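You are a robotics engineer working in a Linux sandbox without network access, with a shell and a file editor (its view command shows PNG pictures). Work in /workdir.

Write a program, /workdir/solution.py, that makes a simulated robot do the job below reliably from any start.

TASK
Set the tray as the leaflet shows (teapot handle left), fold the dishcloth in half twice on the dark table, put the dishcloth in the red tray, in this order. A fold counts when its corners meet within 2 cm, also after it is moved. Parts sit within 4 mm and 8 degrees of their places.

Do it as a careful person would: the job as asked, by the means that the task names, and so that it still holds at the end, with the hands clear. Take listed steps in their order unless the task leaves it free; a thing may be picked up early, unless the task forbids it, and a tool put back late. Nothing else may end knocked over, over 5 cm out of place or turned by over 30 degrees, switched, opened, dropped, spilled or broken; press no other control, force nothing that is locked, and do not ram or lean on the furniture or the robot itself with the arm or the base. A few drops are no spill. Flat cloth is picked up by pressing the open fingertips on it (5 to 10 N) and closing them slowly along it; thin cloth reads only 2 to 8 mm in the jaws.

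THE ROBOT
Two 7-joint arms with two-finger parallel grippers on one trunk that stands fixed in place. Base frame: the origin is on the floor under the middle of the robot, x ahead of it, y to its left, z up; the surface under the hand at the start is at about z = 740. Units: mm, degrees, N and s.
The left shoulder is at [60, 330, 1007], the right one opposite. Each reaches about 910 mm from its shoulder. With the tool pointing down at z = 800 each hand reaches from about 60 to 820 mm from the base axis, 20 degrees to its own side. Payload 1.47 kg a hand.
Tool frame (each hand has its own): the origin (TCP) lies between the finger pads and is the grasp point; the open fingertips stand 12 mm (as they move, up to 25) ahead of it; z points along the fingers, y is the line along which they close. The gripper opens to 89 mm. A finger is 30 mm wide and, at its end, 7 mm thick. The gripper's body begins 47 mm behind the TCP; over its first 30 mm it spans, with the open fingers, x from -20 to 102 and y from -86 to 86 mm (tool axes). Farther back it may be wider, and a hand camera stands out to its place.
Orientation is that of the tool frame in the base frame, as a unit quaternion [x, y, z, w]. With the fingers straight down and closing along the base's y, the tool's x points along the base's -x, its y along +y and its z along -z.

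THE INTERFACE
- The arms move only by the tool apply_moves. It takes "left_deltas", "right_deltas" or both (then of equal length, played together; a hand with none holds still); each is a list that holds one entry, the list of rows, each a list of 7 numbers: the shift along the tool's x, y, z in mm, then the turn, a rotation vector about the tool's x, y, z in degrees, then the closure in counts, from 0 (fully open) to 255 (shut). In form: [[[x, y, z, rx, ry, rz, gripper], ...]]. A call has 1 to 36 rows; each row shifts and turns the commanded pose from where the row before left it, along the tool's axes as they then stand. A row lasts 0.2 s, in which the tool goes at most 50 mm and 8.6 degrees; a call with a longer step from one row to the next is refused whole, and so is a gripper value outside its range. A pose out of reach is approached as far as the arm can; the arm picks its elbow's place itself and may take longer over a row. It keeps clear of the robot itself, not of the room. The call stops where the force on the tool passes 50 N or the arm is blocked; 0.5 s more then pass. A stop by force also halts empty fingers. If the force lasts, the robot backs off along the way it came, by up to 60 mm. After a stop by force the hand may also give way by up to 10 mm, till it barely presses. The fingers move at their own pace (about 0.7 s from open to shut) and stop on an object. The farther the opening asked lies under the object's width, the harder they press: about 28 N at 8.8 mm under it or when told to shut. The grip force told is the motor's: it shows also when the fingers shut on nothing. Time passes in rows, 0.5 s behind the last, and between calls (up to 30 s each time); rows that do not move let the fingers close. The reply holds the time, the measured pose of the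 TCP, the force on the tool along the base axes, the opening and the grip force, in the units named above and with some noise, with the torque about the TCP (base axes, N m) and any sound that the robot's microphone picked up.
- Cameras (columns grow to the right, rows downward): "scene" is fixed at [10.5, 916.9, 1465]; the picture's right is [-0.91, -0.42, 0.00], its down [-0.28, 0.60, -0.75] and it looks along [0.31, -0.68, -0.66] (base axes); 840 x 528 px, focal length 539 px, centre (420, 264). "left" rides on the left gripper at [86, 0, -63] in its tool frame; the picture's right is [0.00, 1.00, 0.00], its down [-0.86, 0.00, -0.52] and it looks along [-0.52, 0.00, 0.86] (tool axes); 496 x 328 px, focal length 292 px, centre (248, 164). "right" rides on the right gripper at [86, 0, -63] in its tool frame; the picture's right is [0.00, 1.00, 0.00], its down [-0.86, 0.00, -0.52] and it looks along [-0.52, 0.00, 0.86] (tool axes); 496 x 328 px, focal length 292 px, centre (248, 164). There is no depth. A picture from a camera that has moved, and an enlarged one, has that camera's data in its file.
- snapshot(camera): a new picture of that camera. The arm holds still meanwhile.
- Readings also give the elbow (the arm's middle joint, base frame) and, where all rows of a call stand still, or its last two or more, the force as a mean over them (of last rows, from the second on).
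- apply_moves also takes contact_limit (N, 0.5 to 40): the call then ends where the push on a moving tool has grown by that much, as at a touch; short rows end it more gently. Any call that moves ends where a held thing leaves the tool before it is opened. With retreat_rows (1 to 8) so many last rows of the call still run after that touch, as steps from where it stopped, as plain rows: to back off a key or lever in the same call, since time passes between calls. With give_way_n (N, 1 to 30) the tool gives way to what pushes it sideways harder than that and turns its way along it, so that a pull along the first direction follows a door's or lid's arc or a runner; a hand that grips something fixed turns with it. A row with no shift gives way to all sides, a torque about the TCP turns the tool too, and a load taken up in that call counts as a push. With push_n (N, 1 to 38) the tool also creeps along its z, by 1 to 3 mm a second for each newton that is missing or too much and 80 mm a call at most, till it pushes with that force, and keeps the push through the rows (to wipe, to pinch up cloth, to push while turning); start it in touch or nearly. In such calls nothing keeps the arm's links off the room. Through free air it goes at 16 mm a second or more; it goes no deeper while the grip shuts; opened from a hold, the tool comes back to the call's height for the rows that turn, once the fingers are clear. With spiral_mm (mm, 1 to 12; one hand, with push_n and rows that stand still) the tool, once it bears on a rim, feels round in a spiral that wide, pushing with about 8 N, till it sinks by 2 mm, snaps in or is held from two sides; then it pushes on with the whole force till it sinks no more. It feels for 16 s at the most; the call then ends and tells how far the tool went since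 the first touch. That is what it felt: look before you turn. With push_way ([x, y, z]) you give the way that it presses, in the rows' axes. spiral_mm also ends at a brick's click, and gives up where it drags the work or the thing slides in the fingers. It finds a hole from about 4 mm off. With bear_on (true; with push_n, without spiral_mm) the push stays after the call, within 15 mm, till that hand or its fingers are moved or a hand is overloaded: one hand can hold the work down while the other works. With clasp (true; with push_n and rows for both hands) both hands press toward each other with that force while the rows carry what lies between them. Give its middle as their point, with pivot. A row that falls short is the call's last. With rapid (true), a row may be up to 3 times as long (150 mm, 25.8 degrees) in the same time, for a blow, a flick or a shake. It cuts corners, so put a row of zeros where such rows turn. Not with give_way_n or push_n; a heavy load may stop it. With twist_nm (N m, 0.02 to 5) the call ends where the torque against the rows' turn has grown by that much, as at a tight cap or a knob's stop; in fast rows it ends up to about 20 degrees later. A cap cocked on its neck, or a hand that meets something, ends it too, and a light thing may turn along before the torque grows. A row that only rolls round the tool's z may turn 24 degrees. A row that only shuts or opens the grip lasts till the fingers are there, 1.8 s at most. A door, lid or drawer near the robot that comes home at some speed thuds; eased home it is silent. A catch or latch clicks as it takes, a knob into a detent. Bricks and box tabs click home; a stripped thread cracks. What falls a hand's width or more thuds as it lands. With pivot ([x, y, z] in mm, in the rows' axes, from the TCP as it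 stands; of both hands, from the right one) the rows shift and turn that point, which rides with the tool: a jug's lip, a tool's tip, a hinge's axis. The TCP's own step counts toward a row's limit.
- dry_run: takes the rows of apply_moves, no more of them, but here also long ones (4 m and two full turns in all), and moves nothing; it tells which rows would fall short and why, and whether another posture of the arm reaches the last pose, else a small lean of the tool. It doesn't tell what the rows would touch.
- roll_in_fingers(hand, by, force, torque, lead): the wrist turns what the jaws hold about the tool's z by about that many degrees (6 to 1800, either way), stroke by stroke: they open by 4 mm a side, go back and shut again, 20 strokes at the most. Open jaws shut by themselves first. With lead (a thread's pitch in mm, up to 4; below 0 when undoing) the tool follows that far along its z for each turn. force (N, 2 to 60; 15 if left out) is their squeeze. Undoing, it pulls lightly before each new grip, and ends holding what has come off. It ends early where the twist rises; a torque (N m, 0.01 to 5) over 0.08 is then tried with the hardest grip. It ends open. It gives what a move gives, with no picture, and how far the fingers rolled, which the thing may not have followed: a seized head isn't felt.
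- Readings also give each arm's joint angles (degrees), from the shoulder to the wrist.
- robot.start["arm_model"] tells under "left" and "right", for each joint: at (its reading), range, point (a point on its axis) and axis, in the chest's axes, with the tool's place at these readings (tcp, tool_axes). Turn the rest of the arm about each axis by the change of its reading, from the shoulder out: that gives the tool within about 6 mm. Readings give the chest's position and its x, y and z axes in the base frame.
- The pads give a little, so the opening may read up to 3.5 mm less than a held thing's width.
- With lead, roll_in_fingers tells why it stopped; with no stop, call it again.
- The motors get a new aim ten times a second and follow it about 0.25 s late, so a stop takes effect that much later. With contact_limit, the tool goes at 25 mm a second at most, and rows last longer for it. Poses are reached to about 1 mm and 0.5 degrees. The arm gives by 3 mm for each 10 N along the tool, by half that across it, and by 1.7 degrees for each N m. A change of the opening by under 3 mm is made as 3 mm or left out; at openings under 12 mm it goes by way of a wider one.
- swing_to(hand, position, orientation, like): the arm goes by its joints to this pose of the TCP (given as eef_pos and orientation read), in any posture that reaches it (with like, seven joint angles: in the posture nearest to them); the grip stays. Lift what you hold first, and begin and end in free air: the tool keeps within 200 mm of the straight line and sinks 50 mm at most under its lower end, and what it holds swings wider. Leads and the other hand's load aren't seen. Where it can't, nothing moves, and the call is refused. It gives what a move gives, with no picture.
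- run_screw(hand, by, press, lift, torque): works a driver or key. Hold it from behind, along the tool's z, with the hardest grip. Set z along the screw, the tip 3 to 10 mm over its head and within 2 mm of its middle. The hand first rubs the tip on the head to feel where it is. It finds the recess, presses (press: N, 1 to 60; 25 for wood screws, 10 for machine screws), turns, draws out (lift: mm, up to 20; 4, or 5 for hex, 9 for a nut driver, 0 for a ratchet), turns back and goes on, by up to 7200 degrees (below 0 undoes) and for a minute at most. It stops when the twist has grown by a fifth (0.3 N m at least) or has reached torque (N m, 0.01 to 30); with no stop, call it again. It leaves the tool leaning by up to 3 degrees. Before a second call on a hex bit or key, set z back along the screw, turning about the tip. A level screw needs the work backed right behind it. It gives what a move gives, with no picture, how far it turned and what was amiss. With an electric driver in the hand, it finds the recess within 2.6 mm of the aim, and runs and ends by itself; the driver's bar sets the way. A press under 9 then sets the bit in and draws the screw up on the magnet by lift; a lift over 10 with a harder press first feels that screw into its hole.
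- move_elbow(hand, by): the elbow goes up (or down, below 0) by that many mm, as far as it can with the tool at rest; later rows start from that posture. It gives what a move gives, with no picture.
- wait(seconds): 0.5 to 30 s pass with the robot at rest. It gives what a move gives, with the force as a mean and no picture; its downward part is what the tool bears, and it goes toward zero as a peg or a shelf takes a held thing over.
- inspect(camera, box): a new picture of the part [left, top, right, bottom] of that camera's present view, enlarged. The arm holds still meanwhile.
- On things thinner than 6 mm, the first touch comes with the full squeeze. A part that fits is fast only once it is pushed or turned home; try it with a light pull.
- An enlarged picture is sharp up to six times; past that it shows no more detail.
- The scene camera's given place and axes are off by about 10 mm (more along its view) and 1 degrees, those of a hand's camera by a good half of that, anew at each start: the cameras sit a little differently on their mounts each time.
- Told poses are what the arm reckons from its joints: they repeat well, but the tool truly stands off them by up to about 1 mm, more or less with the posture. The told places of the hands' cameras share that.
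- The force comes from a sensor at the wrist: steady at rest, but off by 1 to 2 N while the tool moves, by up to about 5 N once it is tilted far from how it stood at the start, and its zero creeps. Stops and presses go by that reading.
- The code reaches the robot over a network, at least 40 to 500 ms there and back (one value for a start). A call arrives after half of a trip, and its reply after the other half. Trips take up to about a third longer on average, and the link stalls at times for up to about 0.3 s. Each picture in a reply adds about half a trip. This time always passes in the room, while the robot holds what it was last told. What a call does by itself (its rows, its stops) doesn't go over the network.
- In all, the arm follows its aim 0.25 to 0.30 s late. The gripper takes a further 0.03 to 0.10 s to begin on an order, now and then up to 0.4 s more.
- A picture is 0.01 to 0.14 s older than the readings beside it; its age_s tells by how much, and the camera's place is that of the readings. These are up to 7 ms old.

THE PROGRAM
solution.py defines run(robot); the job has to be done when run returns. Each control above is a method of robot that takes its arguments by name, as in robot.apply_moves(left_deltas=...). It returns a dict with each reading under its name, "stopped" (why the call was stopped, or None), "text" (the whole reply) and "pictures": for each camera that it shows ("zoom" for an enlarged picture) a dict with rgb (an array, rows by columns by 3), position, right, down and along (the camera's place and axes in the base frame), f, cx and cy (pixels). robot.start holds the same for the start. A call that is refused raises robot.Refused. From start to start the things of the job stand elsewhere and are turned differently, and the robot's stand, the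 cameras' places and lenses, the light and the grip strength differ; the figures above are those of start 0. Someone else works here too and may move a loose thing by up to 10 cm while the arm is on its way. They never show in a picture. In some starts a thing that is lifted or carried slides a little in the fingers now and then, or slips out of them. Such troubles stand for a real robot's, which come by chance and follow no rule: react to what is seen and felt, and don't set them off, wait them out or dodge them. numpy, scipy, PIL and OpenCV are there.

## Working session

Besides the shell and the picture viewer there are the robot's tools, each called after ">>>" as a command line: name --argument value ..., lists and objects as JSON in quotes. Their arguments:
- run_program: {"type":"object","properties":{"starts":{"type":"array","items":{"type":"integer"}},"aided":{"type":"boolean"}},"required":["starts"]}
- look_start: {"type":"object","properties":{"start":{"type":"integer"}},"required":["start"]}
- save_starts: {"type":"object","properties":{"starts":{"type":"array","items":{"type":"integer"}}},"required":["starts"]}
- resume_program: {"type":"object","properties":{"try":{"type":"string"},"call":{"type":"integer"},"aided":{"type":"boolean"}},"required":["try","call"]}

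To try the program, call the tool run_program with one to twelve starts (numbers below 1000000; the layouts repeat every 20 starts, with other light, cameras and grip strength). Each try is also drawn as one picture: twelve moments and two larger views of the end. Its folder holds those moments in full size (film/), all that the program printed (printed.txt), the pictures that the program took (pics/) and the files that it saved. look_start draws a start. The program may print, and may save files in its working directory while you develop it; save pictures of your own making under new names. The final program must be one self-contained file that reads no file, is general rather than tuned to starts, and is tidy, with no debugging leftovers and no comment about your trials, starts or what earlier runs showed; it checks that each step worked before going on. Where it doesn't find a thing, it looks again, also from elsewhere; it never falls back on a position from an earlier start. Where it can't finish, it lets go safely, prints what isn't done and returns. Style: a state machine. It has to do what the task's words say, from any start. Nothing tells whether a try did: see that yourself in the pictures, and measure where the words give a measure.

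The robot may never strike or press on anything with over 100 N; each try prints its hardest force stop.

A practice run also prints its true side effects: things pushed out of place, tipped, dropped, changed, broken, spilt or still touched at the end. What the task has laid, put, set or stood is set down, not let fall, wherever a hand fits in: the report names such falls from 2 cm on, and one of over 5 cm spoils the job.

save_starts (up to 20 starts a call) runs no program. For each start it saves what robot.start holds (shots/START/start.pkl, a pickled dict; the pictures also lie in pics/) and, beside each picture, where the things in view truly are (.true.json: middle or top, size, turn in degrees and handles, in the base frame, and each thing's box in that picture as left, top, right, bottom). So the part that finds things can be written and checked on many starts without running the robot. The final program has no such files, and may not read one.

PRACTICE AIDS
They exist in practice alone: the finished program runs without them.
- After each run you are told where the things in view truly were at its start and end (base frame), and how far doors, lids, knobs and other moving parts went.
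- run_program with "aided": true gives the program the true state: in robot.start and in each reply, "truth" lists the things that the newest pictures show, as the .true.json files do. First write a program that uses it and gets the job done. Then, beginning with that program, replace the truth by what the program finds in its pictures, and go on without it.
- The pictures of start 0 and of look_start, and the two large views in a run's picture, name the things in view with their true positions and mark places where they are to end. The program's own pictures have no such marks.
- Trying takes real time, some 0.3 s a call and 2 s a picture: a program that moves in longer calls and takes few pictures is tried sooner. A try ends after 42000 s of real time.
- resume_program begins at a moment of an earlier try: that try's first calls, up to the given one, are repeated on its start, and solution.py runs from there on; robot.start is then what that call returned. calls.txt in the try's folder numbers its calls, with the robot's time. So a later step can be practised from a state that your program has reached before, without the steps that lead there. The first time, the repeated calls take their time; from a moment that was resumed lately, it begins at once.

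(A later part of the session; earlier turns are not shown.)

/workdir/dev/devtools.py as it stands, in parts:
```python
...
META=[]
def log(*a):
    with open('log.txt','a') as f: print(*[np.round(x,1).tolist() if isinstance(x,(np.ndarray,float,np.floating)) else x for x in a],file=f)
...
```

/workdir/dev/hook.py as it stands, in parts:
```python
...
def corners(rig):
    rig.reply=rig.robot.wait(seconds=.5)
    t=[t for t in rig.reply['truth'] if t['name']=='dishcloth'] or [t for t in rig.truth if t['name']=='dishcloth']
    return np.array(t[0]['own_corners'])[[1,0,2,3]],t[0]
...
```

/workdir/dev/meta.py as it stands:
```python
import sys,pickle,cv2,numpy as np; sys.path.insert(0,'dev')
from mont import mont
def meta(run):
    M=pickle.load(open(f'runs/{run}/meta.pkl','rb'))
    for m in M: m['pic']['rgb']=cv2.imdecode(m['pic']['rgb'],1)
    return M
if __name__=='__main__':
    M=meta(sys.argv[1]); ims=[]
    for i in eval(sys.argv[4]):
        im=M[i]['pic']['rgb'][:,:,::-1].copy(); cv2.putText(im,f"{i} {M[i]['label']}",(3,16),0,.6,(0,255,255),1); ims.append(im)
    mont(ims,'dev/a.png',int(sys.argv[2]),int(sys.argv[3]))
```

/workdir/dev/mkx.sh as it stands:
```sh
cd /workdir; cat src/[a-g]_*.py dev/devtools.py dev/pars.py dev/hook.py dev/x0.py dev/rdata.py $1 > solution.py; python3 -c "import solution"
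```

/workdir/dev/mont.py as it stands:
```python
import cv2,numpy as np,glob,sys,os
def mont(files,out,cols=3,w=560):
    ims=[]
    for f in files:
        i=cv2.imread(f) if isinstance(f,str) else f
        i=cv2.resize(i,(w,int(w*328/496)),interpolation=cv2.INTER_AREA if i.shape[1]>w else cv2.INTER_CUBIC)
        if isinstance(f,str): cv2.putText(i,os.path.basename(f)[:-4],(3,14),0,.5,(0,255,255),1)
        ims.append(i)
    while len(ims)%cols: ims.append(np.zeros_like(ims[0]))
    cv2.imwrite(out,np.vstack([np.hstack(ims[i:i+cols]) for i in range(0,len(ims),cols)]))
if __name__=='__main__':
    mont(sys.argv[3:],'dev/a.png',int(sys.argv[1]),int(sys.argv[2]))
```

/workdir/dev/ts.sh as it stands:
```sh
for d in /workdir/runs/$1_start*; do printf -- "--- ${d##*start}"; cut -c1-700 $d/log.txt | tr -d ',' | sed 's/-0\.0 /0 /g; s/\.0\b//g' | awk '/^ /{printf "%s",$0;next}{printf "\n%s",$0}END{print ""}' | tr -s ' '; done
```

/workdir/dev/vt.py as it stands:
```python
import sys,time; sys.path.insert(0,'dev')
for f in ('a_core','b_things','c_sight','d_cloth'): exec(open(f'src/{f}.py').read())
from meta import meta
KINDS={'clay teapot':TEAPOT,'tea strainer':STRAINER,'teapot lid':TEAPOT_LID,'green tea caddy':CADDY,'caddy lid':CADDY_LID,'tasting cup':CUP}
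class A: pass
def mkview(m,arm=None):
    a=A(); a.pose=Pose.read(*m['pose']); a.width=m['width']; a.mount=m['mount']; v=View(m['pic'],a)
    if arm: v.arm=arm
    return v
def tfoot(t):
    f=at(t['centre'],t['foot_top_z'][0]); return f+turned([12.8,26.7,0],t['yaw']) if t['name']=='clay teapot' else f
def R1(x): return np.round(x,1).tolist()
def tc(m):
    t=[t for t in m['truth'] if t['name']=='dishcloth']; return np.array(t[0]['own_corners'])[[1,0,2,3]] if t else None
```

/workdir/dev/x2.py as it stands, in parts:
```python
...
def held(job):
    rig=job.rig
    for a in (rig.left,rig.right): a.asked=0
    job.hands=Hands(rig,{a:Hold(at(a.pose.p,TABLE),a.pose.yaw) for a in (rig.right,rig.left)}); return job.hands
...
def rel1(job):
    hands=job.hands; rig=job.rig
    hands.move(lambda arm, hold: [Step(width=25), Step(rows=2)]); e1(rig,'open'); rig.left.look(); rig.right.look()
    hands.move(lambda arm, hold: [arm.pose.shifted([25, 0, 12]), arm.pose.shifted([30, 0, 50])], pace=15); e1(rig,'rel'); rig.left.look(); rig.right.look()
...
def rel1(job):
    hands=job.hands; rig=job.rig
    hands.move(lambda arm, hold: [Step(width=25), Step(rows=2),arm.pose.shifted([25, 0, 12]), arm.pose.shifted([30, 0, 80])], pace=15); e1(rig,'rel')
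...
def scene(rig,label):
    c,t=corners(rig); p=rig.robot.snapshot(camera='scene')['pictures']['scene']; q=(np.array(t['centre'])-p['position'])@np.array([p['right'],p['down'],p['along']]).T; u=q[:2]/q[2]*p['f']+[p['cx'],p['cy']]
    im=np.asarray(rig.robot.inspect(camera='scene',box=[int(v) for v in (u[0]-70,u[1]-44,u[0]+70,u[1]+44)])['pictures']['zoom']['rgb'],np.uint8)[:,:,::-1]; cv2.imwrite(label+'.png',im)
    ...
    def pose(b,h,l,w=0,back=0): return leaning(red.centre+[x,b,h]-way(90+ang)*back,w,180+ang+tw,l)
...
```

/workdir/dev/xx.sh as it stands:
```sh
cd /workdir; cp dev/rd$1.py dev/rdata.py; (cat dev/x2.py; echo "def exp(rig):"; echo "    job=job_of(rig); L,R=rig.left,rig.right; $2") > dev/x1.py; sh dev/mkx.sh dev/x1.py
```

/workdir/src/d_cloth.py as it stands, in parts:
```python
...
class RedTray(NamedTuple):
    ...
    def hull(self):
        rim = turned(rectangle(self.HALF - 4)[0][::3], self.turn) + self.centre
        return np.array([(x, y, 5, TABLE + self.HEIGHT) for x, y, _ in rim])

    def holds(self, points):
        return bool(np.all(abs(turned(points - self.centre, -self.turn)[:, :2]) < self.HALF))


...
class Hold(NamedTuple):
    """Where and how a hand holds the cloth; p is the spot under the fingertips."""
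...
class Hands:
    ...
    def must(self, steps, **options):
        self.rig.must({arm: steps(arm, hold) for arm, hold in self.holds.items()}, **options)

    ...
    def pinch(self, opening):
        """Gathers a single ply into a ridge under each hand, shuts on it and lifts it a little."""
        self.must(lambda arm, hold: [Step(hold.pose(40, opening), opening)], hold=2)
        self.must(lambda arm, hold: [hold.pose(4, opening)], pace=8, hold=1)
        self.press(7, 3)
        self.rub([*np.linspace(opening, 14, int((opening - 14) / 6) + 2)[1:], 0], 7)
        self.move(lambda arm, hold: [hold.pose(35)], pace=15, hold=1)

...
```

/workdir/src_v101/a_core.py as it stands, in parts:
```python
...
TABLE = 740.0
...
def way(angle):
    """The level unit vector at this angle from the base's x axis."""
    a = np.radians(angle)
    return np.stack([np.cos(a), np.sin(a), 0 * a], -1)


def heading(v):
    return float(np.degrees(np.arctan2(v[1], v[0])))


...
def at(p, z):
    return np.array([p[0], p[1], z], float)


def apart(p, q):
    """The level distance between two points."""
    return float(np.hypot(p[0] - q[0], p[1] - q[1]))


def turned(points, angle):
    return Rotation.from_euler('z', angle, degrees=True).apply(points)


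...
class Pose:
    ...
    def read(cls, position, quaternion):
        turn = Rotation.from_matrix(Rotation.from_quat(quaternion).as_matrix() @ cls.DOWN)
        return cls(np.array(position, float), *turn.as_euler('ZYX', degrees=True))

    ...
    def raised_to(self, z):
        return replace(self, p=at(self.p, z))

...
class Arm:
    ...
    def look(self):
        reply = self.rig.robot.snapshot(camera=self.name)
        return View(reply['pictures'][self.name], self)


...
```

>>> run_program --starts '[188,189,190,191,192,193,194,195,196,197,198,199]' --aided true

```text
start 188: the program ran to its end; ended at 563 s after 324 calls; force stops 0; side effects: none; picture: runs/132_start188/film.png
truly, at the start (base frame, mm): clay teapot middle [324.0, 327.0, 772.0], turned -3.0 degrees; tea strainer middle [302.0, 192.0, 758.0], turned 75.0 degrees; teapot lid middle [299.0, 106.0, 756.0], turned 96.0 degrees; green tea caddy middle [401.0, 210.0, 775.0], turned 91.0 degrees; caddy lid middle [417.0, 93.0, 750.0], turned -84.0 degrees; tasting cup middle [323.0, 465.0, 765.0], turned 72.0 degrees; tasting cup middle [492.0, 542.0, 765.0], turned -27.0 degrees; tasting cup middle [629.0, 555.0, 765.0], turned 134.0 degrees; tasting cup middle [429.0, 456.0, 765.0], turned -8.0 degrees; dishcloth middle [425.0, -88.0, 741.0], its own corners [[251.0, 57.0, 741.0], [248.0, -217.0, 741.0], [591.0, -227.0, 741.0], [594.0, 47.0, 742.0]], 100% lying open; dark table top [580.0, 50.0, 740.0], turned -90.0 degrees; bamboo tea tray middle [535.0, 275.0, 748.0], turned -90.0 degrees; red tray middle [450.0, -350.0, 755.0], turned -90.0 degrees; tea tray leaflet middle [762.0, 263.0, 873.0], turned -84.0 degrees
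truly, at the end (base frame, mm): clay teapot middle [581.0, 323.0, 780.0], turned -179.0 degrees; teapot lid middle [570.0, 298.0, 823.0], turned 136.0 degrees; green tea caddy middle [576.0, 188.0, 783.0], turned 71.0 degrees; caddy lid middle [576.0, 188.0, 814.0], turned -33.0 degrees; tasting cup middle [484.0, 243.0, 773.0], turned -57.0 degrees; tasting cup middle [482.0, 307.0, 773.0], turned 74.0 degrees; tasting cup middle [483.0, 372.0, 773.0], turned 135.0 degrees; tasting cup middle [483.0, 179.0, 773.0], turned -48.0 degrees; dishcloth middle [446.0, -353.0, 749.0], its own corners [[358.0, -286.0, 748.0], [362.0, -289.0, 755.0], [368.0, -300.0, 755.0], [367.0, -291.0, 746.0]], 27% lying open; dark table top [580.0, 50.0, 740.0], turned -90.0 degrees; towel basket top [450.0, -350.0, 745.0], turned -90.0 degrees; red tray middle [450.0, -350.0, 755.0], turned -90.0 degrees; bamboo tea tray middle [535.0, 275.0, 748.0], turned -90.0 degrees; tea tray leaflet middle [762.0, 263.0, 873.0], turned -84.0 degrees
review: the caddy lid no longer sits in its place
Done.

start 189: the program ran to its end; ended at 604 s after 275 calls; force stops 0; side effects: none; picture: runs/132_start189/film.png
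truly, at the start (base frame, mm): clay teapot middle [340.0, 283.0, 772.0], turned -3.0 degrees; tea strainer middle [321.0, 150.0, 758.0], turned 110.0 degrees; teapot lid middle [314.0, 62.0, 756.0], turned 93.0 degrees; green tea caddy middle [405.0, 152.0, 775.0], turned 87.0 degrees; caddy lid middle [400.0, 66.0, 750.0], turned 94.0 degrees; tasting cup middle [390.0, 400.0, 765.0], turned 94.0 degrees; tasting cup middle [598.0, 442.0, 765.0], turned -101.0 degrees; tasting cup middle [514.0, 423.0, 765.0], turned -13.0 degrees; tasting cup middle [469.0, 545.0, 765.0], turned -31.0 degrees; dishcloth middle [436.0, -135.0, 741.0], its own corners [[254.0, 0.0, 741.0], [266.0, -273.0, 741.0], [609.0, -264.0, 741.0], [597.0, 9.0, 742.0]], 100% lying open; dark table top [580.0, 0.0, 740.0], turned -90.0 degrees; bamboo tea tray middle [535.0, 225.0, 748.0], turned -90.0 degrees; red tray middle [450.0, -400.0, 755.0], turned -90.0 degrees
truly, at the end (base frame, mm): clay teapot middle [583.0, 271.0, 780.0], turned 179.0 degrees; teapot lid middle [570.0, 244.0, 823.0], turned 173.0 degrees; green tea caddy middle [576.0, 137.0, 783.0], turned 78.0 degrees; caddy lid middle [576.0, 137.0, 814.0], turned 95.0 degrees; tasting cup middle [483.0, 128.0, 773.0], turned 55.0 degrees; tasting cup middle [482.0, 257.0, 773.0], turned 22.0 degrees; tasting cup middle [483.0, 321.0, 773.0], turned 30.0 degrees; dishcloth middle [450.0, -400.0, 749.0], its own corners [[364.0, -330.0, 748.0], [366.0, -336.0, 756.0], [372.0, -341.0, 755.0], [373.0, -337.0, 746.0]], 28% lying open; towel basket top [450.0, -400.0, 745.0], turned -90.0 degrees; red tray middle [450.0, -400.0, 755.0], turned -90.0 degrees; bamboo tea tray middle [535.0, 225.0, 748.0], turned -90.0 degrees
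Done.

start 190: the program ran to its end; ended at 678 s after 357 calls; force stops 0; side effects: none; picture: runs/132_start190/film.png
truly, at the start (base frame, mm): clay teapot middle [274.0, 381.0, 772.0], turned -10.0 degrees; tea strainer middle [231.0, 251.0, 758.0], turned 99.0 degrees; teapot lid middle [244.0, 170.0, 756.0], turned 87.0 degrees; green tea caddy middle [549.0, 506.0, 775.0], turned -78.0 degrees; caddy lid middle [341.0, 224.0, 750.0], turned 95.0 degrees; tasting cup middle [314.0, 514.0, 765.0], turned -79.0 degrees; tasting cup middle [650.0, 605.0, 765.0], turned -61.0 degrees; tasting cup middle [459.0, 543.0, 765.0], turned 46.0 degrees; tasting cup middle [344.0, 623.0, 765.0], turned 60.0 degrees; dishcloth middle [428.0, -33.0, 741.0], its own corners [[243.0, 98.0, 741.0], [261.0, -175.0, 741.0], [604.0, -158.0, 741.0], [586.0, 115.0, 742.0]], 100% lying open; dark table top [530.0, 100.0, 740.0], turned -90.0 degrees; bamboo tea tray middle [485.0, 325.0, 748.0], turned -90.0 degrees; tea tray leaflet middle [721.0, 326.0, 873.0], turned -96.0 degrees; red tray middle [400.0, -300.0, 755.0], turned -90.0 degrees
truly, at the end (base frame, mm): clay teapot middle [531.0, 373.0, 780.0], turned -180.0 degrees; teapot lid middle [520.0, 346.0, 823.0], turned 128.0 degrees; green tea caddy middle [526.0, 237.0, 783.0], turned -98.0 degrees; caddy lid middle [526.0, 237.0, 814.0], turned 104.0 degrees; tasting cup middle [433.0, 229.0, 773.0], turned -139.0 degrees; tasting cup middle [432.0, 421.0, 773.0], turned -71.0 degrees; tasting cup middle [432.0, 293.0, 773.0], turned -83.0 degrees; tasting cup middle [433.0, 358.0, 773.0], turned 140.0 degrees; dishcloth middle [408.0, -309.0, 751.0], its own corners [[319.0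, -245.0, 746.0], [336.0, -240.0, 760.0], [323.0, -260.0, 753.0], [341.0, -238.0, 746.0]], 26% lying open; dark table top [530.0, 100.0, 740.0], turned -90.0 degrees; towel basket top [400.0, -300.0, 745.0], turned -90.0 degrees; bamboo tea tray middle [485.0, 325.0, 748.0], turned -90.0 degrees; red tray middle [400.0, -300.0, 755.0], turned -90.0 degrees; tea tray leaflet middle [721.0, 326.0, 873.0], turned -96.0 degrees
grip: the teapot is not where it was
take_edge: the fingers did not get both plies of the dishcloth
Not done: the second fold's corners do not meet.

start 191: the program ran to its end; ended at 520 s after 288 calls; force stops 0; side effects: none; picture: runs/132_start191/film.png
truly, at the start (base frame, mm): clay teapot middle [415.0, 356.0, 772.0], turned -3.0 degrees; tea strainer middle [331.0, 190.0, 758.0], turned 95.0 degrees; teapot lid middle [345.0, 109.0, 756.0], turned 84.0 degrees; green tea caddy middle [442.0, 223.0, 775.0], turned 100.0 degrees; caddy lid middle [576.0, 94.0, 750.0], turned 160.0 degrees; tasting cup middle [613.0, 477.0, 765.0], turned -10.0 degrees; tasting cup middle [518.0, 539.0, 765.0], turned 152.0 degrees; tasting cup middle [681.0, 586.0, 765.0], turned -40.0 degrees; tasting cup middle [411.0, 516.0, 765.0], turned 85.0 degrees; dishcloth middle [469.0, -90.0, 741.0], its own corners [[296.0, 56.0, 741.0], [292.0, -218.0, 741.0], [634.0, -228.0, 741.0], [638.0, 45.0, 742.0]], 100% lying open; dark table top [630.0, 50.0, 740.0], turned -90.0 degrees; towel basket top [500.0, -350.0, 745.0], turned -90.0 degrees; bamboo tea tray middle [585.0, 275.0, 748.0], turned -90.0 degrees; red tray middle [500.0, -350.0, 755.0], turned -90.0 degrees
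truly, at the end (base frame, mm): clay teapot middle [632.0, 321.0, 780.0], turned 179.0 degrees; teapot lid middle [620.0, 295.0, 823.0], turned 124.0 degrees; green tea caddy middle [625.0, 186.0, 783.0], turned 80.0 degrees; caddy lid middle [626.0, 186.0, 815.0], turned -132.0 degrees; tasting cup middle [533.0, 179.0, 773.0], turned -40.0 degrees; tasting cup middle [533.0, 242.0, 773.0], turned 32.0 degrees; tasting cup middle [533.0, 372.0, 773.0], turned 30.0 degrees; tasting cup middle [533.0, 306.0, 773.0], turned 4.0 degrees; dishcloth middle [497.0, -346.0, 750.0], its own corners [[409.0, -289.0, 748.0], [416.0, -270.0, 750.0], [415.0, -294.0, 752.0], [416.0, -292.0, 746.0]], 28% lying open; dark table top [630.0, 50.0, 740.0], turned -90.0 degrees; towel basket top [500.0, -350.0, 745.0], turned -90.0 degrees; red tray middle [500.0, -350.0, 755.0], turned -90.0 degrees; bamboo tea tray middle [585.0, 275.0, 748.0], turned -90.0 degrees
Not done: the second fold's corners do not meet.

start 192: the program ran to its end; ended at 542 s after 292 calls; force stops 0; side effects: none; picture: runs/132_start192/film.png
truly, at the start (base frame, mm): clay teapot middle [309.0, 374.0, 772.0], turned -1.0 degrees; tea strainer middle [246.0, 189.0, 758.0], turned 69.0 degrees; teapot lid middle [267.0, 101.0, 756.0], turned 89.0 degrees; green tea caddy middle [342.0, 191.0, 775.0], turned 100.0 degrees; caddy lid middle [350.0, 109.0, 750.0], turned 85.0 degrees; tasting cup middle [265.0, 505.0, 765.0], turned 41.0 degrees; tasting cup middle [435.0, 468.0, 765.0], turned 103.0 degrees; tasting cup middle [453.0, 573.0, 765.0], turned -117.0 degrees; tasting cup middle [639.0, 484.0, 765.0], turned 52.0 degrees; dishcloth middle [370.0, -79.0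, 741.0], its own corners [[199.0, 69.0, 741.0], [191.0, -205.0, 741.0], [533.0, -221.0, 741.0], [541.0, 53.0, 742.0]], 100% lying open; dark table top [530.0, 50.0, 740.0], turned -90.0 degrees; towel basket top [400.0, -350.0, 745.0], turned -90.0 degrees; bamboo tea tray middle [485.0, 275.0, 748.0], turned -90.0 degrees; tea tray leaflet middle [752.0, 202.0, 873.0], turned -87.0 degrees; red tray middle [400.0, -350.0, 755.0], turned -90.0 degrees
truly, at the end (base frame, mm): clay teapot middle [531.0, 322.0, 780.0], turned -178.0 degrees; tea strainer middle [521.0, 295.0, 796.0], turned 107.0 degrees; teapot lid middle [521.0, 294.0, 823.0], turned 175.0 degrees; green tea caddy middle [525.0, 187.0, 783.0], turned 88.0 degrees; caddy lid middle [525.0, 187.0, 814.0], turned 84.0 degrees; tasting cup middle [432.0, 244.0, 773.0], turned -100.0 degrees; tasting cup middle [432.0, 179.0, 773.0], turned 62.0 degrees; tasting cup middle [433.0, 308.0, 773.0], turned -18.0 degrees; tasting cup middle [434.0, 371.0, 773.0], turned 52.0 degrees; dishcloth middle [399.0, -353.0, 749.0], its own corners [[312.0, -285.0, 748.0], [320.0, -287.0, 754.0], [319.0, -297.0, 753.0], [324.0, -289.0, 746.0]], 28% lying open; towel basket top [400.0, -350.0, 745.0], turned -90.0 degrees; bamboo tea tray middle [485.0, 275.0, 748.0], turned -90.0 degrees; red tray middle [400.0, -350.0, 755.0], turned -90.0 degrees; tea tray leaflet middle [752.0, 202.0, 873.0], turned -87.0 degrees
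Done.

start 193: the program ran to its end; ended at 520 s after 291 calls; force stops 0; side effects: none; picture: runs/132_start193/film.png
truly, at the start (base frame, mm): clay teapot middle [390.0, 189.0, 772.0], turned 8.0 degrees; tea strainer middle [340.0, 51.0, 758.0], turned 86.0 degrees; teapot lid middle [352.0, -31.0, 756.0], turned 77.0 degrees; green tea caddy middle [459.0, 329.0, 775.0], turned 45.0 degrees; caddy lid middle [443.0, -57.0, 750.0], turned 99.0 degrees; tasting cup middle [448.0, 44.0, 765.0], turned -40.0 degrees; tasting cup middle [720.0, 437.0, 765.0], turned 57.0 degrees; tasting cup middle [565.0, 303.0, 765.0], turned 85.0 degrees; tasting cup middle [360.0, 340.0, 765.0], turned -176.0 degrees; dishcloth middle [511.0, -225.0, 741.0], its own corners [[339.0, -79.0, 741.0], [333.0, -352.0, 741.0], [676.0, -365.0, 741.0], [681.0, -92.0, 742.0]], 100% lying open; dark table top [630.0, -100.0, 740.0], turned -90.0 degrees; towel basket top [500.0, -500.0, 745.0], turned -90.0 degrees; bamboo tea tray middle [585.0, 125.0, 748.0], turned -90.0 degrees; tea tray leaflet middle [807.0, 31.0, 873.0], turned -84.0 degrees
truly, at the end (base frame, mm): clay teapot middle [633.0, 171.0, 780.0], turned 179.0 degrees; teapot lid middle [619.0, 144.0, 823.0], turned 107.0 degrees; dishcloth middle [501.0, -502.0, 749.0], its own corners [[414.0, -433.0, 748.0], [420.0, -437.0, 755.0], [423.0, -443.0, 755.0], [425.0, -438.0, 746.0]], 28% lying open; dark table top [630.0, -100.0, 740.0], turned -90.0 degrees; towel basket top [500.0, -500.0, 745.0], turned -90.0 degrees; red tray middle [500.0, -500.0, 755.0], turned -90.0 degrees; red end cap middle [500.0, 685.0, 753.0], turned 90.0 degrees; orange offer flag middle [580.0,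 700.0, 773.0], turned -90.0 degrees; red end cap middle [500.0, 740.0, 753.0], turned 90.0 degrees; bamboo tea tray middle [585.0, 125.0, 748.0], turned -90.0 degrees
Done.

start 194: the program ran to its end; ended at 612 s after 296 calls; force stops 0; side effects: none; picture: runs/132_start194/film.png
truly, at the start (base frame, mm): clay teapot middle [271.0, 303.0, 772.0], turned 4.0 degrees; tea strainer middle [247.0, 175.0, 758.0], turned 94.0 degrees; teapot lid middle [251.0, 65.0, 756.0], turned 104.0 degrees; green tea caddy middle [336.0, 170.0, 775.0], turned 93.0 degrees; caddy lid middle [352.0, 73.0, 750.0], turned 79.0 degrees; tasting cup middle [304.0, 457.0, 765.0], turned 5.0 degrees; tasting cup middle [396.0, 458.0, 765.0], turned 99.0 degrees; tasting cup middle [493.0, 534.0, 765.0], turned 172.0 degrees; tasting cup middle [624.0, 448.0, 765.0], turned 69.0 degrees; dishcloth middle [389.0, -141.0, 741.0], its own corners [[216.0, 5.0, 741.0], [211.0, -268.0, 741.0], [554.0, -279.0, 741.0], [559.0, -6.0, 742.0]], 100% lying open; dark table top [530.0, 0.0, 740.0], turned -90.0 degrees; towel basket top [400.0, -400.0, 745.0], turned -90.0 degrees; bamboo tea tray middle [485.0, 225.0, 748.0], turned -90.0 degrees; tea tray leaflet middle [719.0, 121.0, 873.0], turned -100.0 degrees
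truly, at the end (base frame, mm): clay teapot middle [532.0, 272.0, 780.0], turned 179.0 degrees; teapot lid middle [519.0, 244.0, 823.0], turned 174.0 degrees; green tea caddy middle [526.0, 137.0, 783.0], turned 83.0 degrees; caddy lid middle [526.0, 137.0, 814.0], turned 69.0 degrees; tasting cup middle [432.0, 193.0, 773.0], turned -135.0 degrees; tasting cup middle [432.0, 129.0, 773.0], turned 49.0 degrees; tasting cup middle [432.0, 321.0, 773.0], turned -128.0 degrees; tasting cup middle [433.0, 257.0, 773.0], turned -171.0 degrees; dishcloth middle [399.0, -403.0, 749.0], its own corners [[314.0, -333.0, 748.0], [319.0, -336.0, 755.0], [323.0, -345.0, 754.0], [321.0, -339.0, 746.0]], 28% lying open; dark table top [530.0, 0.0, 740.0], turned -90.0 degrees; towel basket top [400.0, -400.0, 745.0], turned -90.0 degrees; red tray middle [400.0, -400.0, 755.0], turned -90.0 degrees; bamboo tea tray middle [485.0, 225.0, 748.0], turned -90.0 degrees
Done.

start 195: the program ran to its end; ended at 764 s after 401 calls; force stops 0; side effects: none; picture: runs/132_start195/film.png
truly, at the start (base frame, mm): clay teapot middle [361.0, 380.0, 772.0], turned 1.0 degrees; tea strainer middle [326.0, 255.0, 758.0], turned 90.0 degrees; teapot lid middle [287.0, 166.0, 756.0], turned 92.0 degrees; green tea caddy middle [311.0, 520.0, 775.0], turned 139.0 degrees; caddy lid middle [401.0, 169.0, 750.0], turned 104.0 degrees; tasting cup middle [461.0, 614.0, 765.0], turned -47.0 degrees; tasting cup middle [621.0, 515.0, 765.0], turned 72.0 degrees; tasting cup middle [395.0, 517.0, 765.0], turned 165.0 degrees; tasting cup middle [562.0, 624.0, 765.0], turned 100.0 degrees; dishcloth middle [487.0, -35.0, 741.0], its own corners [[323.0, 120.0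, 741.0], [302.0, -152.0, 741.0], [644.0, -184.0, 741.0], [664.0, 89.0, 742.0]], 100% lying open; dark table top [580.0, 100.0, 740.0], turned -90.0 degrees; towel basket top [450.0, -300.0, 745.0], turned -90.0 degrees; bamboo tea tray middle [535.0, 325.0, 748.0], turned -90.0 degrees; red tray middle [450.0, -300.0, 755.0], turned -90.0 degrees; tea tray leaflet middle [782.0, 252.0, 873.0], turned -87.0 degrees
truly, at the end (base frame, mm): clay teapot middle [581.0, 372.0, 780.0], turned -179.0 degrees; teapot lid middle [569.0, 345.0, 823.0], turned 132.0 degrees; green tea caddy middle [575.0, 237.0, 783.0], turned 59.0 degrees; caddy lid middle [575.0, 237.0, 814.0], turned 114.0 degrees; tasting cup middle [483.0, 357.0, 773.0], turned -127.0 degrees; tasting cup middle [483.0, 294.0, 773.0], turned -133.0 degrees; tasting cup middle [482.0, 228.0, 773.0], turned 125.0 degrees; tasting cup middle [483.0, 420.0, 773.0], turned 161.0 degrees; dishcloth middle [454.0, -303.0, 749.0], its own corners [[370.0, -231.0, 748.0], [374.0, -235.0, 756.0], [373.0, -245.0, 756.0], [378.0, -238.0, 746.0]], 28% lying open; dark table top [580.0, 100.0, 740.0], turned -90.0 degrees; towel basket top [450.0, -300.0, 745.0], turned -90.0 degrees; bamboo tea tray middle [535.0, 325.0, 748.0], turned -90.0 degrees; red tray middle [450.0, -300.0, 755.0], turned -90.0 degrees; tea tray leaflet middle [782.0, 252.0, 873.0], turned -87.0 degrees
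grip: the teapot is not where it was
set_down: the cup did not go into its place
Done.

start 196: the program ran to its end; ended at 619 s after 274 calls; force stops 0; side effects: none; picture: runs/132_start196/film.png
truly, at the start (base frame, mm): clay teapot middle [411.0, 280.0, 772.0], turned -1.0 degrees; tea strainer middle [344.0, 159.0, 758.0], turned 100.0 degrees; teapot lid middle [352.0, 78.0, 756.0], turned 87.0 degrees; green tea caddy middle [447.0, 143.0, 775.0], turned 93.0 degrees; caddy lid middle [433.0, 55.0, 750.0], turned 81.0 degrees; tasting cup middle [353.0, 433.0, 765.0], turned 66.0 degrees; tasting cup middle [582.0, 520.0, 765.0], turned -10.0 degrees; tasting cup middle [582.0, 414.0, 765.0], turned -98.0 degrees; tasting cup middle [445.0, 468.0, 765.0], turned -119.0 degrees; dishcloth middle [528.0, -133.0, 741.0], its own corners [[346.0, 1.0, 741.0], [359.0, -272.0, 741.0], [702.0, -261.0, 741.0], [689.0, 12.0, 742.0]], 100% lying open; dark table top [630.0, 0.0, 740.0], turned -90.0 degrees; towel basket top [500.0, -400.0, 745.0], turned -90.0 degrees; bamboo tea tray middle [585.0, 225.0, 748.0], turned -90.0 degrees; red tray middle [500.0, -400.0, 755.0], turned -90.0 degrees
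truly, at the end (base frame, mm): clay teapot middle [631.0, 272.0, 780.0], turned 179.0 degrees; tasting cup middle [533.0, 258.0, 773.0], turned 176.0 degrees; tasting cup middle [533.0, 322.0, 773.0], turned 61.0 degrees; tasting cup middle [533.0, 129.0, 773.0], turned -127.0 degrees; tasting cup middle [533.0, 193.0, 773.0], turned 121.0 degrees; dishcloth middle [503.0, -402.0, 749.0], its own corners [[418.0, -331.0, 748.0], [423.0, -335.0, 755.0], [425.0, -344.0, 755.0], [428.0, -336.0, 746.0]], 27% lying open; dark table top [630.0, 0.0, 740.0], turned -90.0 degrees; towel basket top [500.0, -400.0, 745.0], turned -90.0 degrees; red tray middle [500.0, -400.0, 755.0], turned -90.0 degrees; bamboo tea tray middle [585.0, 225.0, 748.0], turned -90.0 degrees
Done.

start 197: the program ran to its end; ended at 666 s after 351 calls; force stops 0; side effects: none; picture: runs/132_start197/film.png
truly, at the start (base frame, mm): clay teapot middle [320.0, 373.0, 772.0], turned 178.0 degrees; tea strainer middle [251.0, 240.0, 758.0], turned 31.0 degrees; teapot lid middle [259.0, 61.0, 756.0], turned 88.0 degrees; green tea caddy middle [299.0, 145.0, 775.0], turned 61.0 degrees; caddy lid middle [342.0, 68.0, 750.0], turned 90.0 degrees; tasting cup middle [366.0, 506.0, 765.0], turned -35.0 degrees; tasting cup middle [478.0, 514.0, 765.0], turned -155.0 degrees; tasting cup middle [459.0, 422.0, 765.0], turned -156.0 degrees; tasting cup middle [706.0, 375.0, 765.0], turned 77.0 degrees; dishcloth middle [437.0, -129.0, 741.0], its own corners [[260.0, 13.0, 741.0], [261.0, -261.0, 741.0], [605.0, -265.0, 741.0], [603.0, 9.0, 742.0]], 100% lying open; dark table top [530.0, 0.0, 740.0], turned -90.0 degrees; bamboo tea tray middle [485.0, 225.0, 748.0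], turned -90.0 degrees; tea tray leaflet middle [718.0, 90.0, 873.0], turned -96.0 degrees; red tray middle [400.0, -400.0, 755.0], turned -90.0 degrees
truly, at the end (base frame, mm): clay teapot middle [531.0, 271.0, 780.0], turned 180.0 degrees; teapot lid middle [519.0, 244.0, 823.0], turned 167.0 degrees; green tea caddy middle [525.0, 136.0, 783.0], turned 62.0 degrees; caddy lid middle [525.0, 136.0, 815.0], turned 102.0 degrees; tasting cup middle [432.0, 193.0, 773.0], turned -164.0 degrees; tasting cup middle [433.0, 256.0, 773.0], turned 135.0 degrees; tasting cup middle [432.0, 128.0, 773.0], turned 165.0 degrees; tasting cup middle [433.0, 321.0, 773.0], turned 67.0 degrees; dishcloth middle [417.0, -395.0, 750.0], its own corners [[344.0, -315.0, 748.0], [355.0, -318.0, 757.0], [344.0, -330.0, 754.0], [351.0, -321.0, 746.0]], 28% lying open; dark table top [530.0, 0.0, 740.0], turned -90.0 degrees; towel basket top [400.0, -400.0, 745.0], turned -90.0 degrees; red tray middle [400.0, -400.0, 755.0], turned -90.0 degrees; bamboo tea tray middle [485.0, 225.0, 748.0], turned -90.0 degrees
take_edge: the fingers did not get both plies of the dishcloth
Done.

start 198: the program ran to its end; ended at 539 s after 279 calls; force stops 0; side effects: none; picture: runs/132_start198/film.png
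truly, at the start (base frame, mm): clay teapot middle [393.0, 223.0, 772.0], turned -93.0 degrees; tea strainer middle [355.0, 73.0, 758.0], turned 76.0 degrees; teapot lid middle [366.0, -45.0, 756.0], turned 94.0 degrees; green tea caddy middle [455.0, 119.0, 775.0], turned 0.0 degrees; caddy lid middle [442.0, -32.0, 750.0], turned 90.0 degrees; tasting cup middle [500.0, 327.0, 765.0], turned 2.0 degrees; tasting cup middle [337.0, 438.0, 765.0], turned -24.0 degrees; tasting cup middle [567.0, 440.0, 765.0], turned 68.0 degrees; tasting cup middle [484.0, 415.0, 765.0], turned -104.0 degrees; dishcloth middle [469.0, -234.0, 741.0], its own corners [[301.0, -83.0, 741.0], [287.0, -356.0, 741.0], [630.0, -379.0, 741.0], [643.0, -105.0, 742.0]], 100% lying open; dark table top [630.0, -100.0, 740.0], turned -90.0 degrees; towel basket top [500.0, -500.0, 745.0], turned -90.0 degrees; bamboo tea tray middle [585.0, 125.0, 748.0], turned -90.0 degrees; red tray middle [500.0, -500.0, 755.0], turned -90.0 degrees
truly, at the end (base frame, mm): clay teapot middle [631.0, 173.0, 780.0], turned -180.0 degrees; teapot lid middle [620.0, 146.0, 823.0], turned 124.0 degrees; green tea caddy middle [626.0, 38.0, 783.0], turned -9.0 degrees; caddy lid middle [626.0, 38.0, 814.0], turned 91.0 degrees; tasting cup middle [533.0, 30.0, 773.0], turned -38.0 degrees; tasting cup middle [533.0, 221.0, 773.0], turned 47.0 degrees; tasting cup middle [534.0, 157.0, 773.0], turned -172.0 degrees; tasting cup middle [534.0, 94.0, 773.0], turned 146.0 degrees; dishcloth middle [504.0, -498.0, 749.0], its own corners [[422.0, -425.0, 748.0], [430.0, -429.0, 753.0], [429.0, -437.0, 755.0], [431.0, -430.0, 746.0]], 27% lying open; dark table top [630.0, -100.0, 740.0], turned -90.0 degrees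; red tray middle [500.0, -500.0, 755.0], turned -90.0 degrees; orange offer flag middle [580.0, 700.0, 773.0], turned -90.0 degrees; bamboo tea tray middle [585.0, 125.0, 748.0], turned -90.0 degrees
Done.

start 199: the program ran to its end; ended at 608 s after 326 calls; force stops 0; side effects: none; picture: runs/132_start199/film.png
truly, at the start (base frame, mm): clay teapot middle [387.0, 286.0, 772.0], turned 165.0 degrees; tea strainer middle [362.0, 157.0, 758.0], turned 91.0 degrees; teapot lid middle [331.0, 69.0, 756.0], turned 98.0 degrees; green tea caddy middle [448.0, 158.0, 775.0], turned 94.0 degrees; caddy lid middle [415.0, 41.0, 750.0], turned -2.0 degrees; tasting cup middle [335.0, 411.0, 765.0], turned 88.0 degrees; tasting cup middle [352.0, 527.0, 765.0], turned -109.0 degrees; tasting cup middle [557.0, 454.0, 765.0], turned -63.0 degrees; tasting cup middle [703.0, 424.0, 765.0], turned -118.0 degrees; dishcloth middle [489.0, -126.0, 741.0], its own corners [[316.0, 20.0, 741.0], [311.0, -253.0, 741.0], [654.0, -265.0, 741.0], [659.0, 9.0, 742.0]], 100% lying open; dark table top [630.0, 0.0, 740.0], turned -90.0 degrees; towel basket top [500.0, -400.0, 745.0], turned -90.0 degrees; bamboo tea tray middle [585.0, 225.0, 748.0], turned -90.0 degrees; tea tray leaflet middle [831.0, 120.0, 873.0], turned -86.0 degrees
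truly, at the end (base frame, mm): green tea caddy middle [626.0, 137.0, 783.0], turned 63.0 degrees; tasting cup middle [534.0, 258.0, 773.0], turned 19.0 degrees; tasting cup middle [533.0, 129.0, 773.0], turned -93.0 degrees; tasting cup middle [533.0, 194.0, 773.0], turned 62.0 degrees; dishcloth middle [501.0, -401.0, 749.0], its own corners [[415.0, -333.0, 748.0], [421.0, -336.0, 754.0], [421.0, -345.0, 755.0], [424.0, -337.0, 746.0]], 28% lying open; towel basket top [500.0, -400.0, 745.0], turned -90.0 degrees; red tray middle [500.0, -400.0, 755.0], turned -90.0 degrees; bamboo tea tray middle [585.0, 225.0, 748.0], turned -90.0 degrees
grip: the caddy is not where it was
Done.
```

```bash
cd /workdir; sh dev/ts.sh 132
```

```text
--- 188
TROUBLE review the caddy lid no longer sits in its place 321 pic 61 88.8 88.8 [0.3 0.2 0 0]
TEA 353
e1 [-8 3 -8 5] [175 286] w 6.4 11.5 sh 0 cr -19 -5 -3 / 0 4 8 down(0 -1) 4 -56 16|11 -56 12|10 -4 -2
STACK(-1 -1) 2 0 7|9 -13 8|10 -4 -2 max 17 15 sz 175 143 st -7 14 bw 3.6
_TRAY 4 -3 7|10 -14 7|9 -5 -2 max 18 17 sz 172 140 st -7 12 
--- 189
TEA 352
e1 [-9 4 -10 5] [178 288] w 6.5 11.9 sh 0 cr -19 -6 -4 -2 / -8 -2 0 -1 down(-6 -4) 7 -51 17|18 -51 11|11 -4 -2
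STACK(0 -2) 1 -6 8|7 -11 7|11 -4 -2 max 14 13 sz 176 143 st -6 8 bw 3.7
_TRAY 2 -6 8|8 -11 7|9 -7 -2 max 15 13 sz 174 141 st -6 10 
--- 190
TROUBLE grip the teapot is not where it was 74 pic 14 84 88.9 [2.6 69.3 0 -2 0]
TEA 387
e1 [4 -2 -19 1] [183 284] BAD 2.7 3
TROUBLE take_edge the fingers did not get both plies of the dishcloth 496 pic 86 74.1 74.5 [183.3 284.4]
e1 [1 -12 -24 -5] [182 288] w 4.9 3 sh 0 cr -7 -6 0 / -4 2 9 down(0 0) 11 -51 17|14 -51 14|24 6 0
STACK(-6 -4) 12 7 14|6 -13 11|23 9 0 max 29 27 sz 183 146 st 3 20 UNNEAT bw 2.7
_TRAY 17 5 14|4 -15 7|22 7 0 max 29 28 sz 180 141 st -1 9 
--- 191
off caddy lid [-2.1 0.2 1 3]
TEA 295
e1 [-12 9 -6 10] [177 288] w 3.5 3.5 sh 0 cr -12 -6 -5 -6 -6 -4 -1 / 4 4 5 10 14 20 20 down(-3 0) 6 -41 47|14 -39 15|7 -10 -1
STACK(0 -2) 7 14 4|11 3 6|8 -10 -1 max 24 24 sz 179 150 st -4 10 bw 2.4
_TRAY 7 19 2|6 -5 4|7 -3 -2 max 24 24 sz 174 157 st 1 22 UNNEAT
--- 192
slide cup 45 [0 0 0] err [0.3 0.1 -5.3 0]
TEA 330
e1 [-6 1 -13 2] [179 282] w 6.9 9.7 sh 0 cr -17 -6 -8 -2 / -14 -2 -1 -2 down(-3 4) 7 -54 14|13 -54 12|14 -1 -1
STACK(0 -2) 5 4 9|8 -8 8|14 -1 0 max 14 14 sz 177 143 st -5 9 bw 4.1
_TRAY 8 -2 6|7 -12 5|12 -4 -2 max 14 13 sz 173 140 st -7 8 
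--- 193
TEA 310
e1 [-5 2 -12 3] [178 283] w 8.8 13.1 sh 0 cr -18 -6 -4 -2 / -12 -1 3 2 down(-2 1) 5 -58 17|8 -57 13|12 -2 -2
STACK(-2 -1) 6 -5 7|10 -11 7|13 -2 -2 max 16 14 sz 174 141 st -9 8 bw 4
_TRAY 6 -4 7|9 -10 7|11 -5 -2 max 15 13 sz 173 140 st -7 8 
--- 194
TEA 364
e1 [-7 3 -7 8] [175 283] w 6.5 4.4 sh 0 cr -8 -10 -5 -4 -3 / 7 5 6 8 10 down(1 -8) 1 -46 17|12 -47 11|8 -5 -2
STACK(1 0) 4 -2 8|9 -11 6|8 -6 -2 max 15 14 sz 173 139 st -6 10 bw 3.2
_TRAY 5 -3 7|9 -12 6|7 -6 -2 max 16 15 sz 172 141 st -6 10 
--- 195
TROUBLE grip the teapot is not where it was 62 pic 11 83.5 88.7 [40.8 -36.8 0 2 0]
slide cup 59 [0 0 10.2] err [1.5 -3.6 3.7 2]
TROUBLE set_down the cup did not go into its place 409 pic 59 48.8 88.7 [-99.9 -10.5 0 0]
TEA 531
e1 [-7 3 -10 5] [176 284] w 8.8 8.8 sh 0 cr -18 -11 -5 -4 / -8 0 10 15 down(1 4) -1 -50 18|4 -51 12|10 -4 -2
STACK(1 -2) 3 0 8|7 -10 8|9 -4 -2 max 14 12 sz 176 142 st -4 12 bw 4.9
_TRAY 4 -4 8|3 -14 8|8 -7 -2 max 16 14 sz 173 142 st 0 11 
--- 196
TEA 371
e1 [-6 1 -10 4] [178 284] w 6.8 13.7 sh 0 cr -19 -6 -4 -2 / -14 -2 0 1 down(1 8) 5 -64 15|10 -63 11|11 -3 -2
STACK(-1 -2) 4 -3 7|10 -12 7|11 -2 -2 max 17 15 sz 175 142 st -9 10 bw 3.6
_TRAY 5 -4 7|7 -13 7|10 -5 -2 max 16 14 sz 173 141 st -4 10 
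--- 197
TEA 326
e1 [-9 11 -10 13] [176 285] BAD 3.2 3.6
TROUBLE take_edge the fingers did not get both plies of the dishcloth 477 pic 78 74.3 73.6 [175.5 285.3]
e1 [-2 4 -7 9] [179 282] w 4.3 3.2 sh 0 cr -24 -8 -7 -8 -7 0 / -10 0 3 2 5 18 down(4 11) 19 -46 30|5 -45 13|7 -10 -1
STACK(1 1) 21 5 6|13 0 4|7 -10 -2 max 22 21 sz 179 142 st -10 -1 bw 2.4
_TRAY 11 -3 9|0 -15 6|7 -6 -2 max 16 16 sz 177 147 st 1 15 
--- 198
slide cup 42 [0 0 5.9] err [0.4 -0.8 0.7 0]
TEA 313
e1 [-7 2 -10 3] [178 287] w 7.6 13.2 sh 0 cr -14 -4 -1 -2 / -11 -4 -2 -2 down(-2 1) 8 -56 18|13 -56 12|11 -4 -2
STACK(-1 -3) 8 -3 7|14 -9 7|11 -3 -2 max 18 16 sz 177 141 st -12 8 bw 3.2
_TRAY 8 -4 5|7 -12 7|9 -5 -2 max 15 13 sz 175 141 st -5 10 
--- 199
TROUBLE grip the caddy is not where it was 150 pic 28 66 88.8 [-7.7 -95.3 0 0]
TEA 386
e1 [-3 3 -8 5] [178 285] w 6 3.2 sh 0 cr -6 -8 -3 -2 0 / 5 4 6 6 8 down(0 -2) 4 -57 20|8 -56 16|11 -4 -2
STACK(-4 -4) 7 0 2|6 -11 5|11 -2 -2 max 13 12 sz 179 141 st -4 8 bw 3.9
_TRAY 6 -3 6|6 -12 7|9 -4 -2 max 15 13 sz 174 140 st -4 9 
```

```bash
cd /workdir; cat > dev/e1tab.py <<'E'
import glob,re,sys,collections
D=collections.defaultdict(list)
for f in sorted(glob.glob('runs/*/log.txt')):
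    n=int(f[5:8]); s=open(f).read()
    if n<int(sys.argv[1]): continue
    e=re.findall(r'^e1 \[(.*?)\]',s,re.M)
    if e and open(f[:-7]+'calls.txt').read().count('\n')>0 and ('TEA' in s or s.startswith('e1') or s.startswith('PAR')): D[int(f[14:-8])%20].append('%d:%s'%(n,e[0].replace(', ',' ')))
for k in sorted(D): print(k,' | '.join(D[k][-7:]))
E
python3 dev/e1tab.py 60
```

```text
0 62:0 2 -8 2 | 89:-7 3 -9 5 | 122:-4 3 -9 4
1 62:-5 1 -11 3 | 100:-10 6 -8 7 | 122:-6 2 -11 4
2 62:15 -12 -29 9 | 100:-2 3 -11 3 | 101:-11 7 -11 8 | 122:-1 3 -7 3
3 62:-3 2 -9 4 | 100:3 -2 -12 1 | 101:-2 2 -11 4 | 122:-4 3 -11 4
4 62:-7 2 -12 4 | 100:-5 3 -10 4 | 122:-5 4 -8 5
5 86:-8 5 -5 -5 | 100:-8 2 -11 4 | 122:-4 2 -11 3
6 86:-8 2 -10 4 | 100:-5 4 -8 5 | 122:-8 3 -9 4
7 86:-7 3 -10 5 | 101:2 1 -8 2 | 122:-6 1 -10 4
8 86:-9 3 -9 6 | 101:-5 2 -9 4 | 132:-8 3 -8 5
9 86:-8 5 -8 7 | 101:-6 3 -10 4 | 132:-9 4 -10 5
10 86:-4 2 -12 2 | 101:-3 27 21 27 | 132:4 -2 -19 1
11 86:-7 2 -13 3 | 101:-8 2 -12 4 | 132:-12 9 -6 10
12 86:-8 2 -11 4 | 115:-5 1 -13 1 | 132:-6 1 -13 2
13 89:-9 5 -11 5 | 132:-5 2 -12 3
14 89:-12 5 -8 6 | 115:-5 3 -10 4 | 132:-7 3 -7 8
15 89:-4 1 -13 2 | 100:-5 1 -12 3 | 101:-8 3 -10 6 | 115:-3 4 -8 4 | 132:-7 3 -10 5
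16 89:-7 2 -11 3 | 115:-2 4 -10 4 | 132:-6 1 -10 4
17 89:-18 -33 -177 67 | 100:-4 7 -12 9 | 132:-9 11 -10 13
18 62:-2 1 -11 2 | 132:-7 2 -10 3
19 89:-10 6 -10 6 | 132:-3 3 -8 5
```

```bash
cd /workdir; cat dev/callno.py; python3 - <<'E'
import sys; sys.path.insert(0,'dev')
from meta import *
for r in ('132_start190','132_start191','132_start197'):
    M=meta(r); C=[l.split() for l in open('runs/%s/calls.txt'%r)]; sn=[c[0] for c in C if c[3]=='snapshot']
    print(r,[(k,sn[k],m['label'][:9]) for k,m in enumerate(M) if m['label'].startswith('confirm') and m['arm']=='right'])
E
for n in 190 191 197; do python3 dev/mkr.py 132_$n; cp dev/rdata.py dev/rd$n.py; done
cat >> dev/x2.py <<'E'

def fold1(job,op=46):
    rig=job.rig; L,R=rig.left,rig.right; H=hands=held(job); c,_=corners(rig); log('holds',[(h.p-(c[i]+c[i+2])/2)[:2].round().tolist() for i,h in enumerate(H.holds.values())],R.pose.yaw,L.pose.yaw)
    def r(tag):
        c,_=corners(rig); u=way(heading(L.pose.p-R.pose.p)-90); log(tag,*['%d %d %d|'%tuple(turned(c[k]-(R,L)[k%2].pose.p,-heading(u))+[0,0,25]) for k in (0,2,1,3)],R.width,L.width); R.look('c'); L.look('c'); scene(rig,'s%d'%len(META))
    for a in H.holds: a.asked=op
    H.pinch(op); r('pinch')
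    red=job.table.red_tray; length=job.sheet.size[0]/2-27
    half = apart(*(hold.p for hold in hands.holds.values())) / 2
    x = min(red.centre[0] - 85, job.LEFT_REACH[0]) + 140
    y = max(red.hull()[:, 1].max() + 44, job.LEFT_REACH[1]) + job.sheet.size[1] / 2
    hands.holds = {job.right: Hold(at((x, y - half), TABLE), 90), job.left: Hold(at((x, y + half), TABLE), 90)}
    run = X * (1.15 * length + 25)
    hands.must(lambda arm, hold: [arm.pose.raised_to(hold.pose(length + 15).p[2])],pace=25); r('up')
    hands.must(lambda arm, hold: [hold.pose(length + 15, 0, -run)], pace=25, hold=4); r('hang')
    hands.must(lambda arm, hold: [hold.pose(length - 15, 0, X * 40 - run),hold.pose(10)],pace=18,hold=1); r('laid'); rel1(job)
E
```

```text
import sys,pickle
# call numbers of the snapshots, by picture index
r=sys.argv[1]; M=pickle.load(open(f'runs/{r}/meta.pkl','rb')); S=[l.split()[0] for l in open(f'runs/{r}/calls.txt') if 'snapshot' in l]
print([(i,M[i]['label'][:7],int(S[i])) for i in range(len(M)-int(sys.argv[2]),len(M))]); print({m['arm']:m['mount'].round(2).tolist() for m in M})
132_start190 [(81, '241', 'confirm_u'), (83, '257', 'confirm_u'), (91, '291', 'confirm_u'), (101, '335', 'confirm_u')]
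132_start191 [(64, '196', 'confirm_u'), (66, '212', 'confirm_u'), (84, '266', 'confirm_u')]
132_start197 [(73, '226', 'confirm_u'), (75, '242', 'confirm_u'), (83, '276', 'confirm_u'), (99, '329', 'confirm_u')]
```

```bash
cd /workdir; sh dev/xx.sh 190 "fold1(job)"
```

```text
(no output)
```

>>> resume_program --try "132_start190" --call 241 --aided true

```text
start 190: the program ran to its end; ended at 465 s after 37 calls; force stops 0; side effects: none; picture: runs/133_start190/film.png
truly, at the start (base frame, mm): clay teapot middle [274.0, 381.0, 772.0], turned -10.0 degrees; tea strainer middle [231.0, 251.0, 758.0], turned 99.0 degrees; teapot lid middle [244.0, 170.0, 756.0], turned 87.0 degrees; green tea caddy middle [549.0, 506.0, 775.0], turned -78.0 degrees; caddy lid middle [341.0, 224.0, 750.0], turned 95.0 degrees; tasting cup middle [314.0, 514.0, 765.0], turned -79.0 degrees; tasting cup middle [650.0, 605.0, 765.0], turned -61.0 degrees; tasting cup middle [459.0, 543.0, 765.0], turned 46.0 degrees; tasting cup middle [344.0, 623.0, 765.0], turned 60.0 degrees; dishcloth middle [428.0, -33.0, 741.0], its own corners [[243.0, 98.0, 741.0], [261.0, -175.0, 741.0], [604.0, -158.0, 741.0], [586.0, 115.0, 742.0]], 100% lying open; dark table top [530.0, 100.0, 740.0], turned -90.0 degrees; bamboo tea tray middle [485.0, 325.0, 748.0], turned -90.0 degrees; tea tray leaflet middle [721.0, 326.0, 873.0], turned -96.0 degrees; red tray middle [400.0, -300.0, 755.0], turned -90.0 degrees
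truly, at the end (base frame, mm): clay teapot middle [531.0, 373.0, 780.0], turned -180.0 degrees; teapot lid middle [520.0, 346.0, 823.0], turned 128.0 degrees; green tea caddy middle [526.0, 237.0, 783.0], turned -98.0 degrees; caddy lid middle [526.0, 237.0, 814.0], turned 104.0 degrees; tasting cup middle [433.0, 229.0, 773.0], turned -139.0 degrees; tasting cup middle [432.0, 421.0, 773.0], turned -71.0 degrees; tasting cup middle [432.0, 293.0, 773.0], turned -83.0 degrees; tasting cup middle [433.0, 358.0, 773.0], turned 140.0 degrees; dishcloth middle [391.0, -13.0, 742.0], its own corners [[308.0, 130.0, 742.0], [303.0, -143.0, 742.0], [309.0, -144.0, 741.0], [322.0, 128.0, 741.0]], 53% lying open; dark table top [530.0, 100.0, 740.0], turned -90.0 degrees; red tray middle [400.0, -300.0, 755.0], turned -90.0 degrees; bamboo tea tray middle [485.0, 325.0, 748.0], turned -90.0 degrees; tea tray leaflet middle [721.0, 326.0, 873.0], turned -96.0 degrees
```

```bash
cd /workdir; sh dev/ts.sh 133; cat > dev/f1m.py <<'E'
import sys,glob; sys.path.insert(0,'dev')
from meta import *
r=sys.argv[1].replace('_','_start'); M=[m for m in meta(r) if m['label']=='c']; S=sorted(glob.glob('runs/%s/s*.png'%r),key=lambda f:int(f.split('/s')[-1][:-4]))
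ims=[cv2.resize(cv2.imread(f),(496,328)) for f in S]+[m['pic']['rgb'][:,:,::-1].copy() for a in ('right','left') for m in M if m['arm']==a]
mont(ims,'dev/a.png',len(S),340)
E
python3 dev/f1m.py 133_190
```

```text
--- 190
holds [[-6 15] [3 -22]] 92.3 92.8
pinch -144 -10 -30| 143 -13 -30| -139 26 -30| 136 22 -29| 2.3 2.3
up 0 -5 -153| 3 -11 -152| -8 30 -141| 36 17 -137| 2.3 2.3
hang 0 -10 -153| 3 -11 -153| 3 26 -147| 35 17 -137| 2.3 2.3
laid -153 -7 -8| -147 -9 -9| -142 29 -9| -128 26 -10| 2.3 2.3
rel [-6 1 1 -14 2 1]
```

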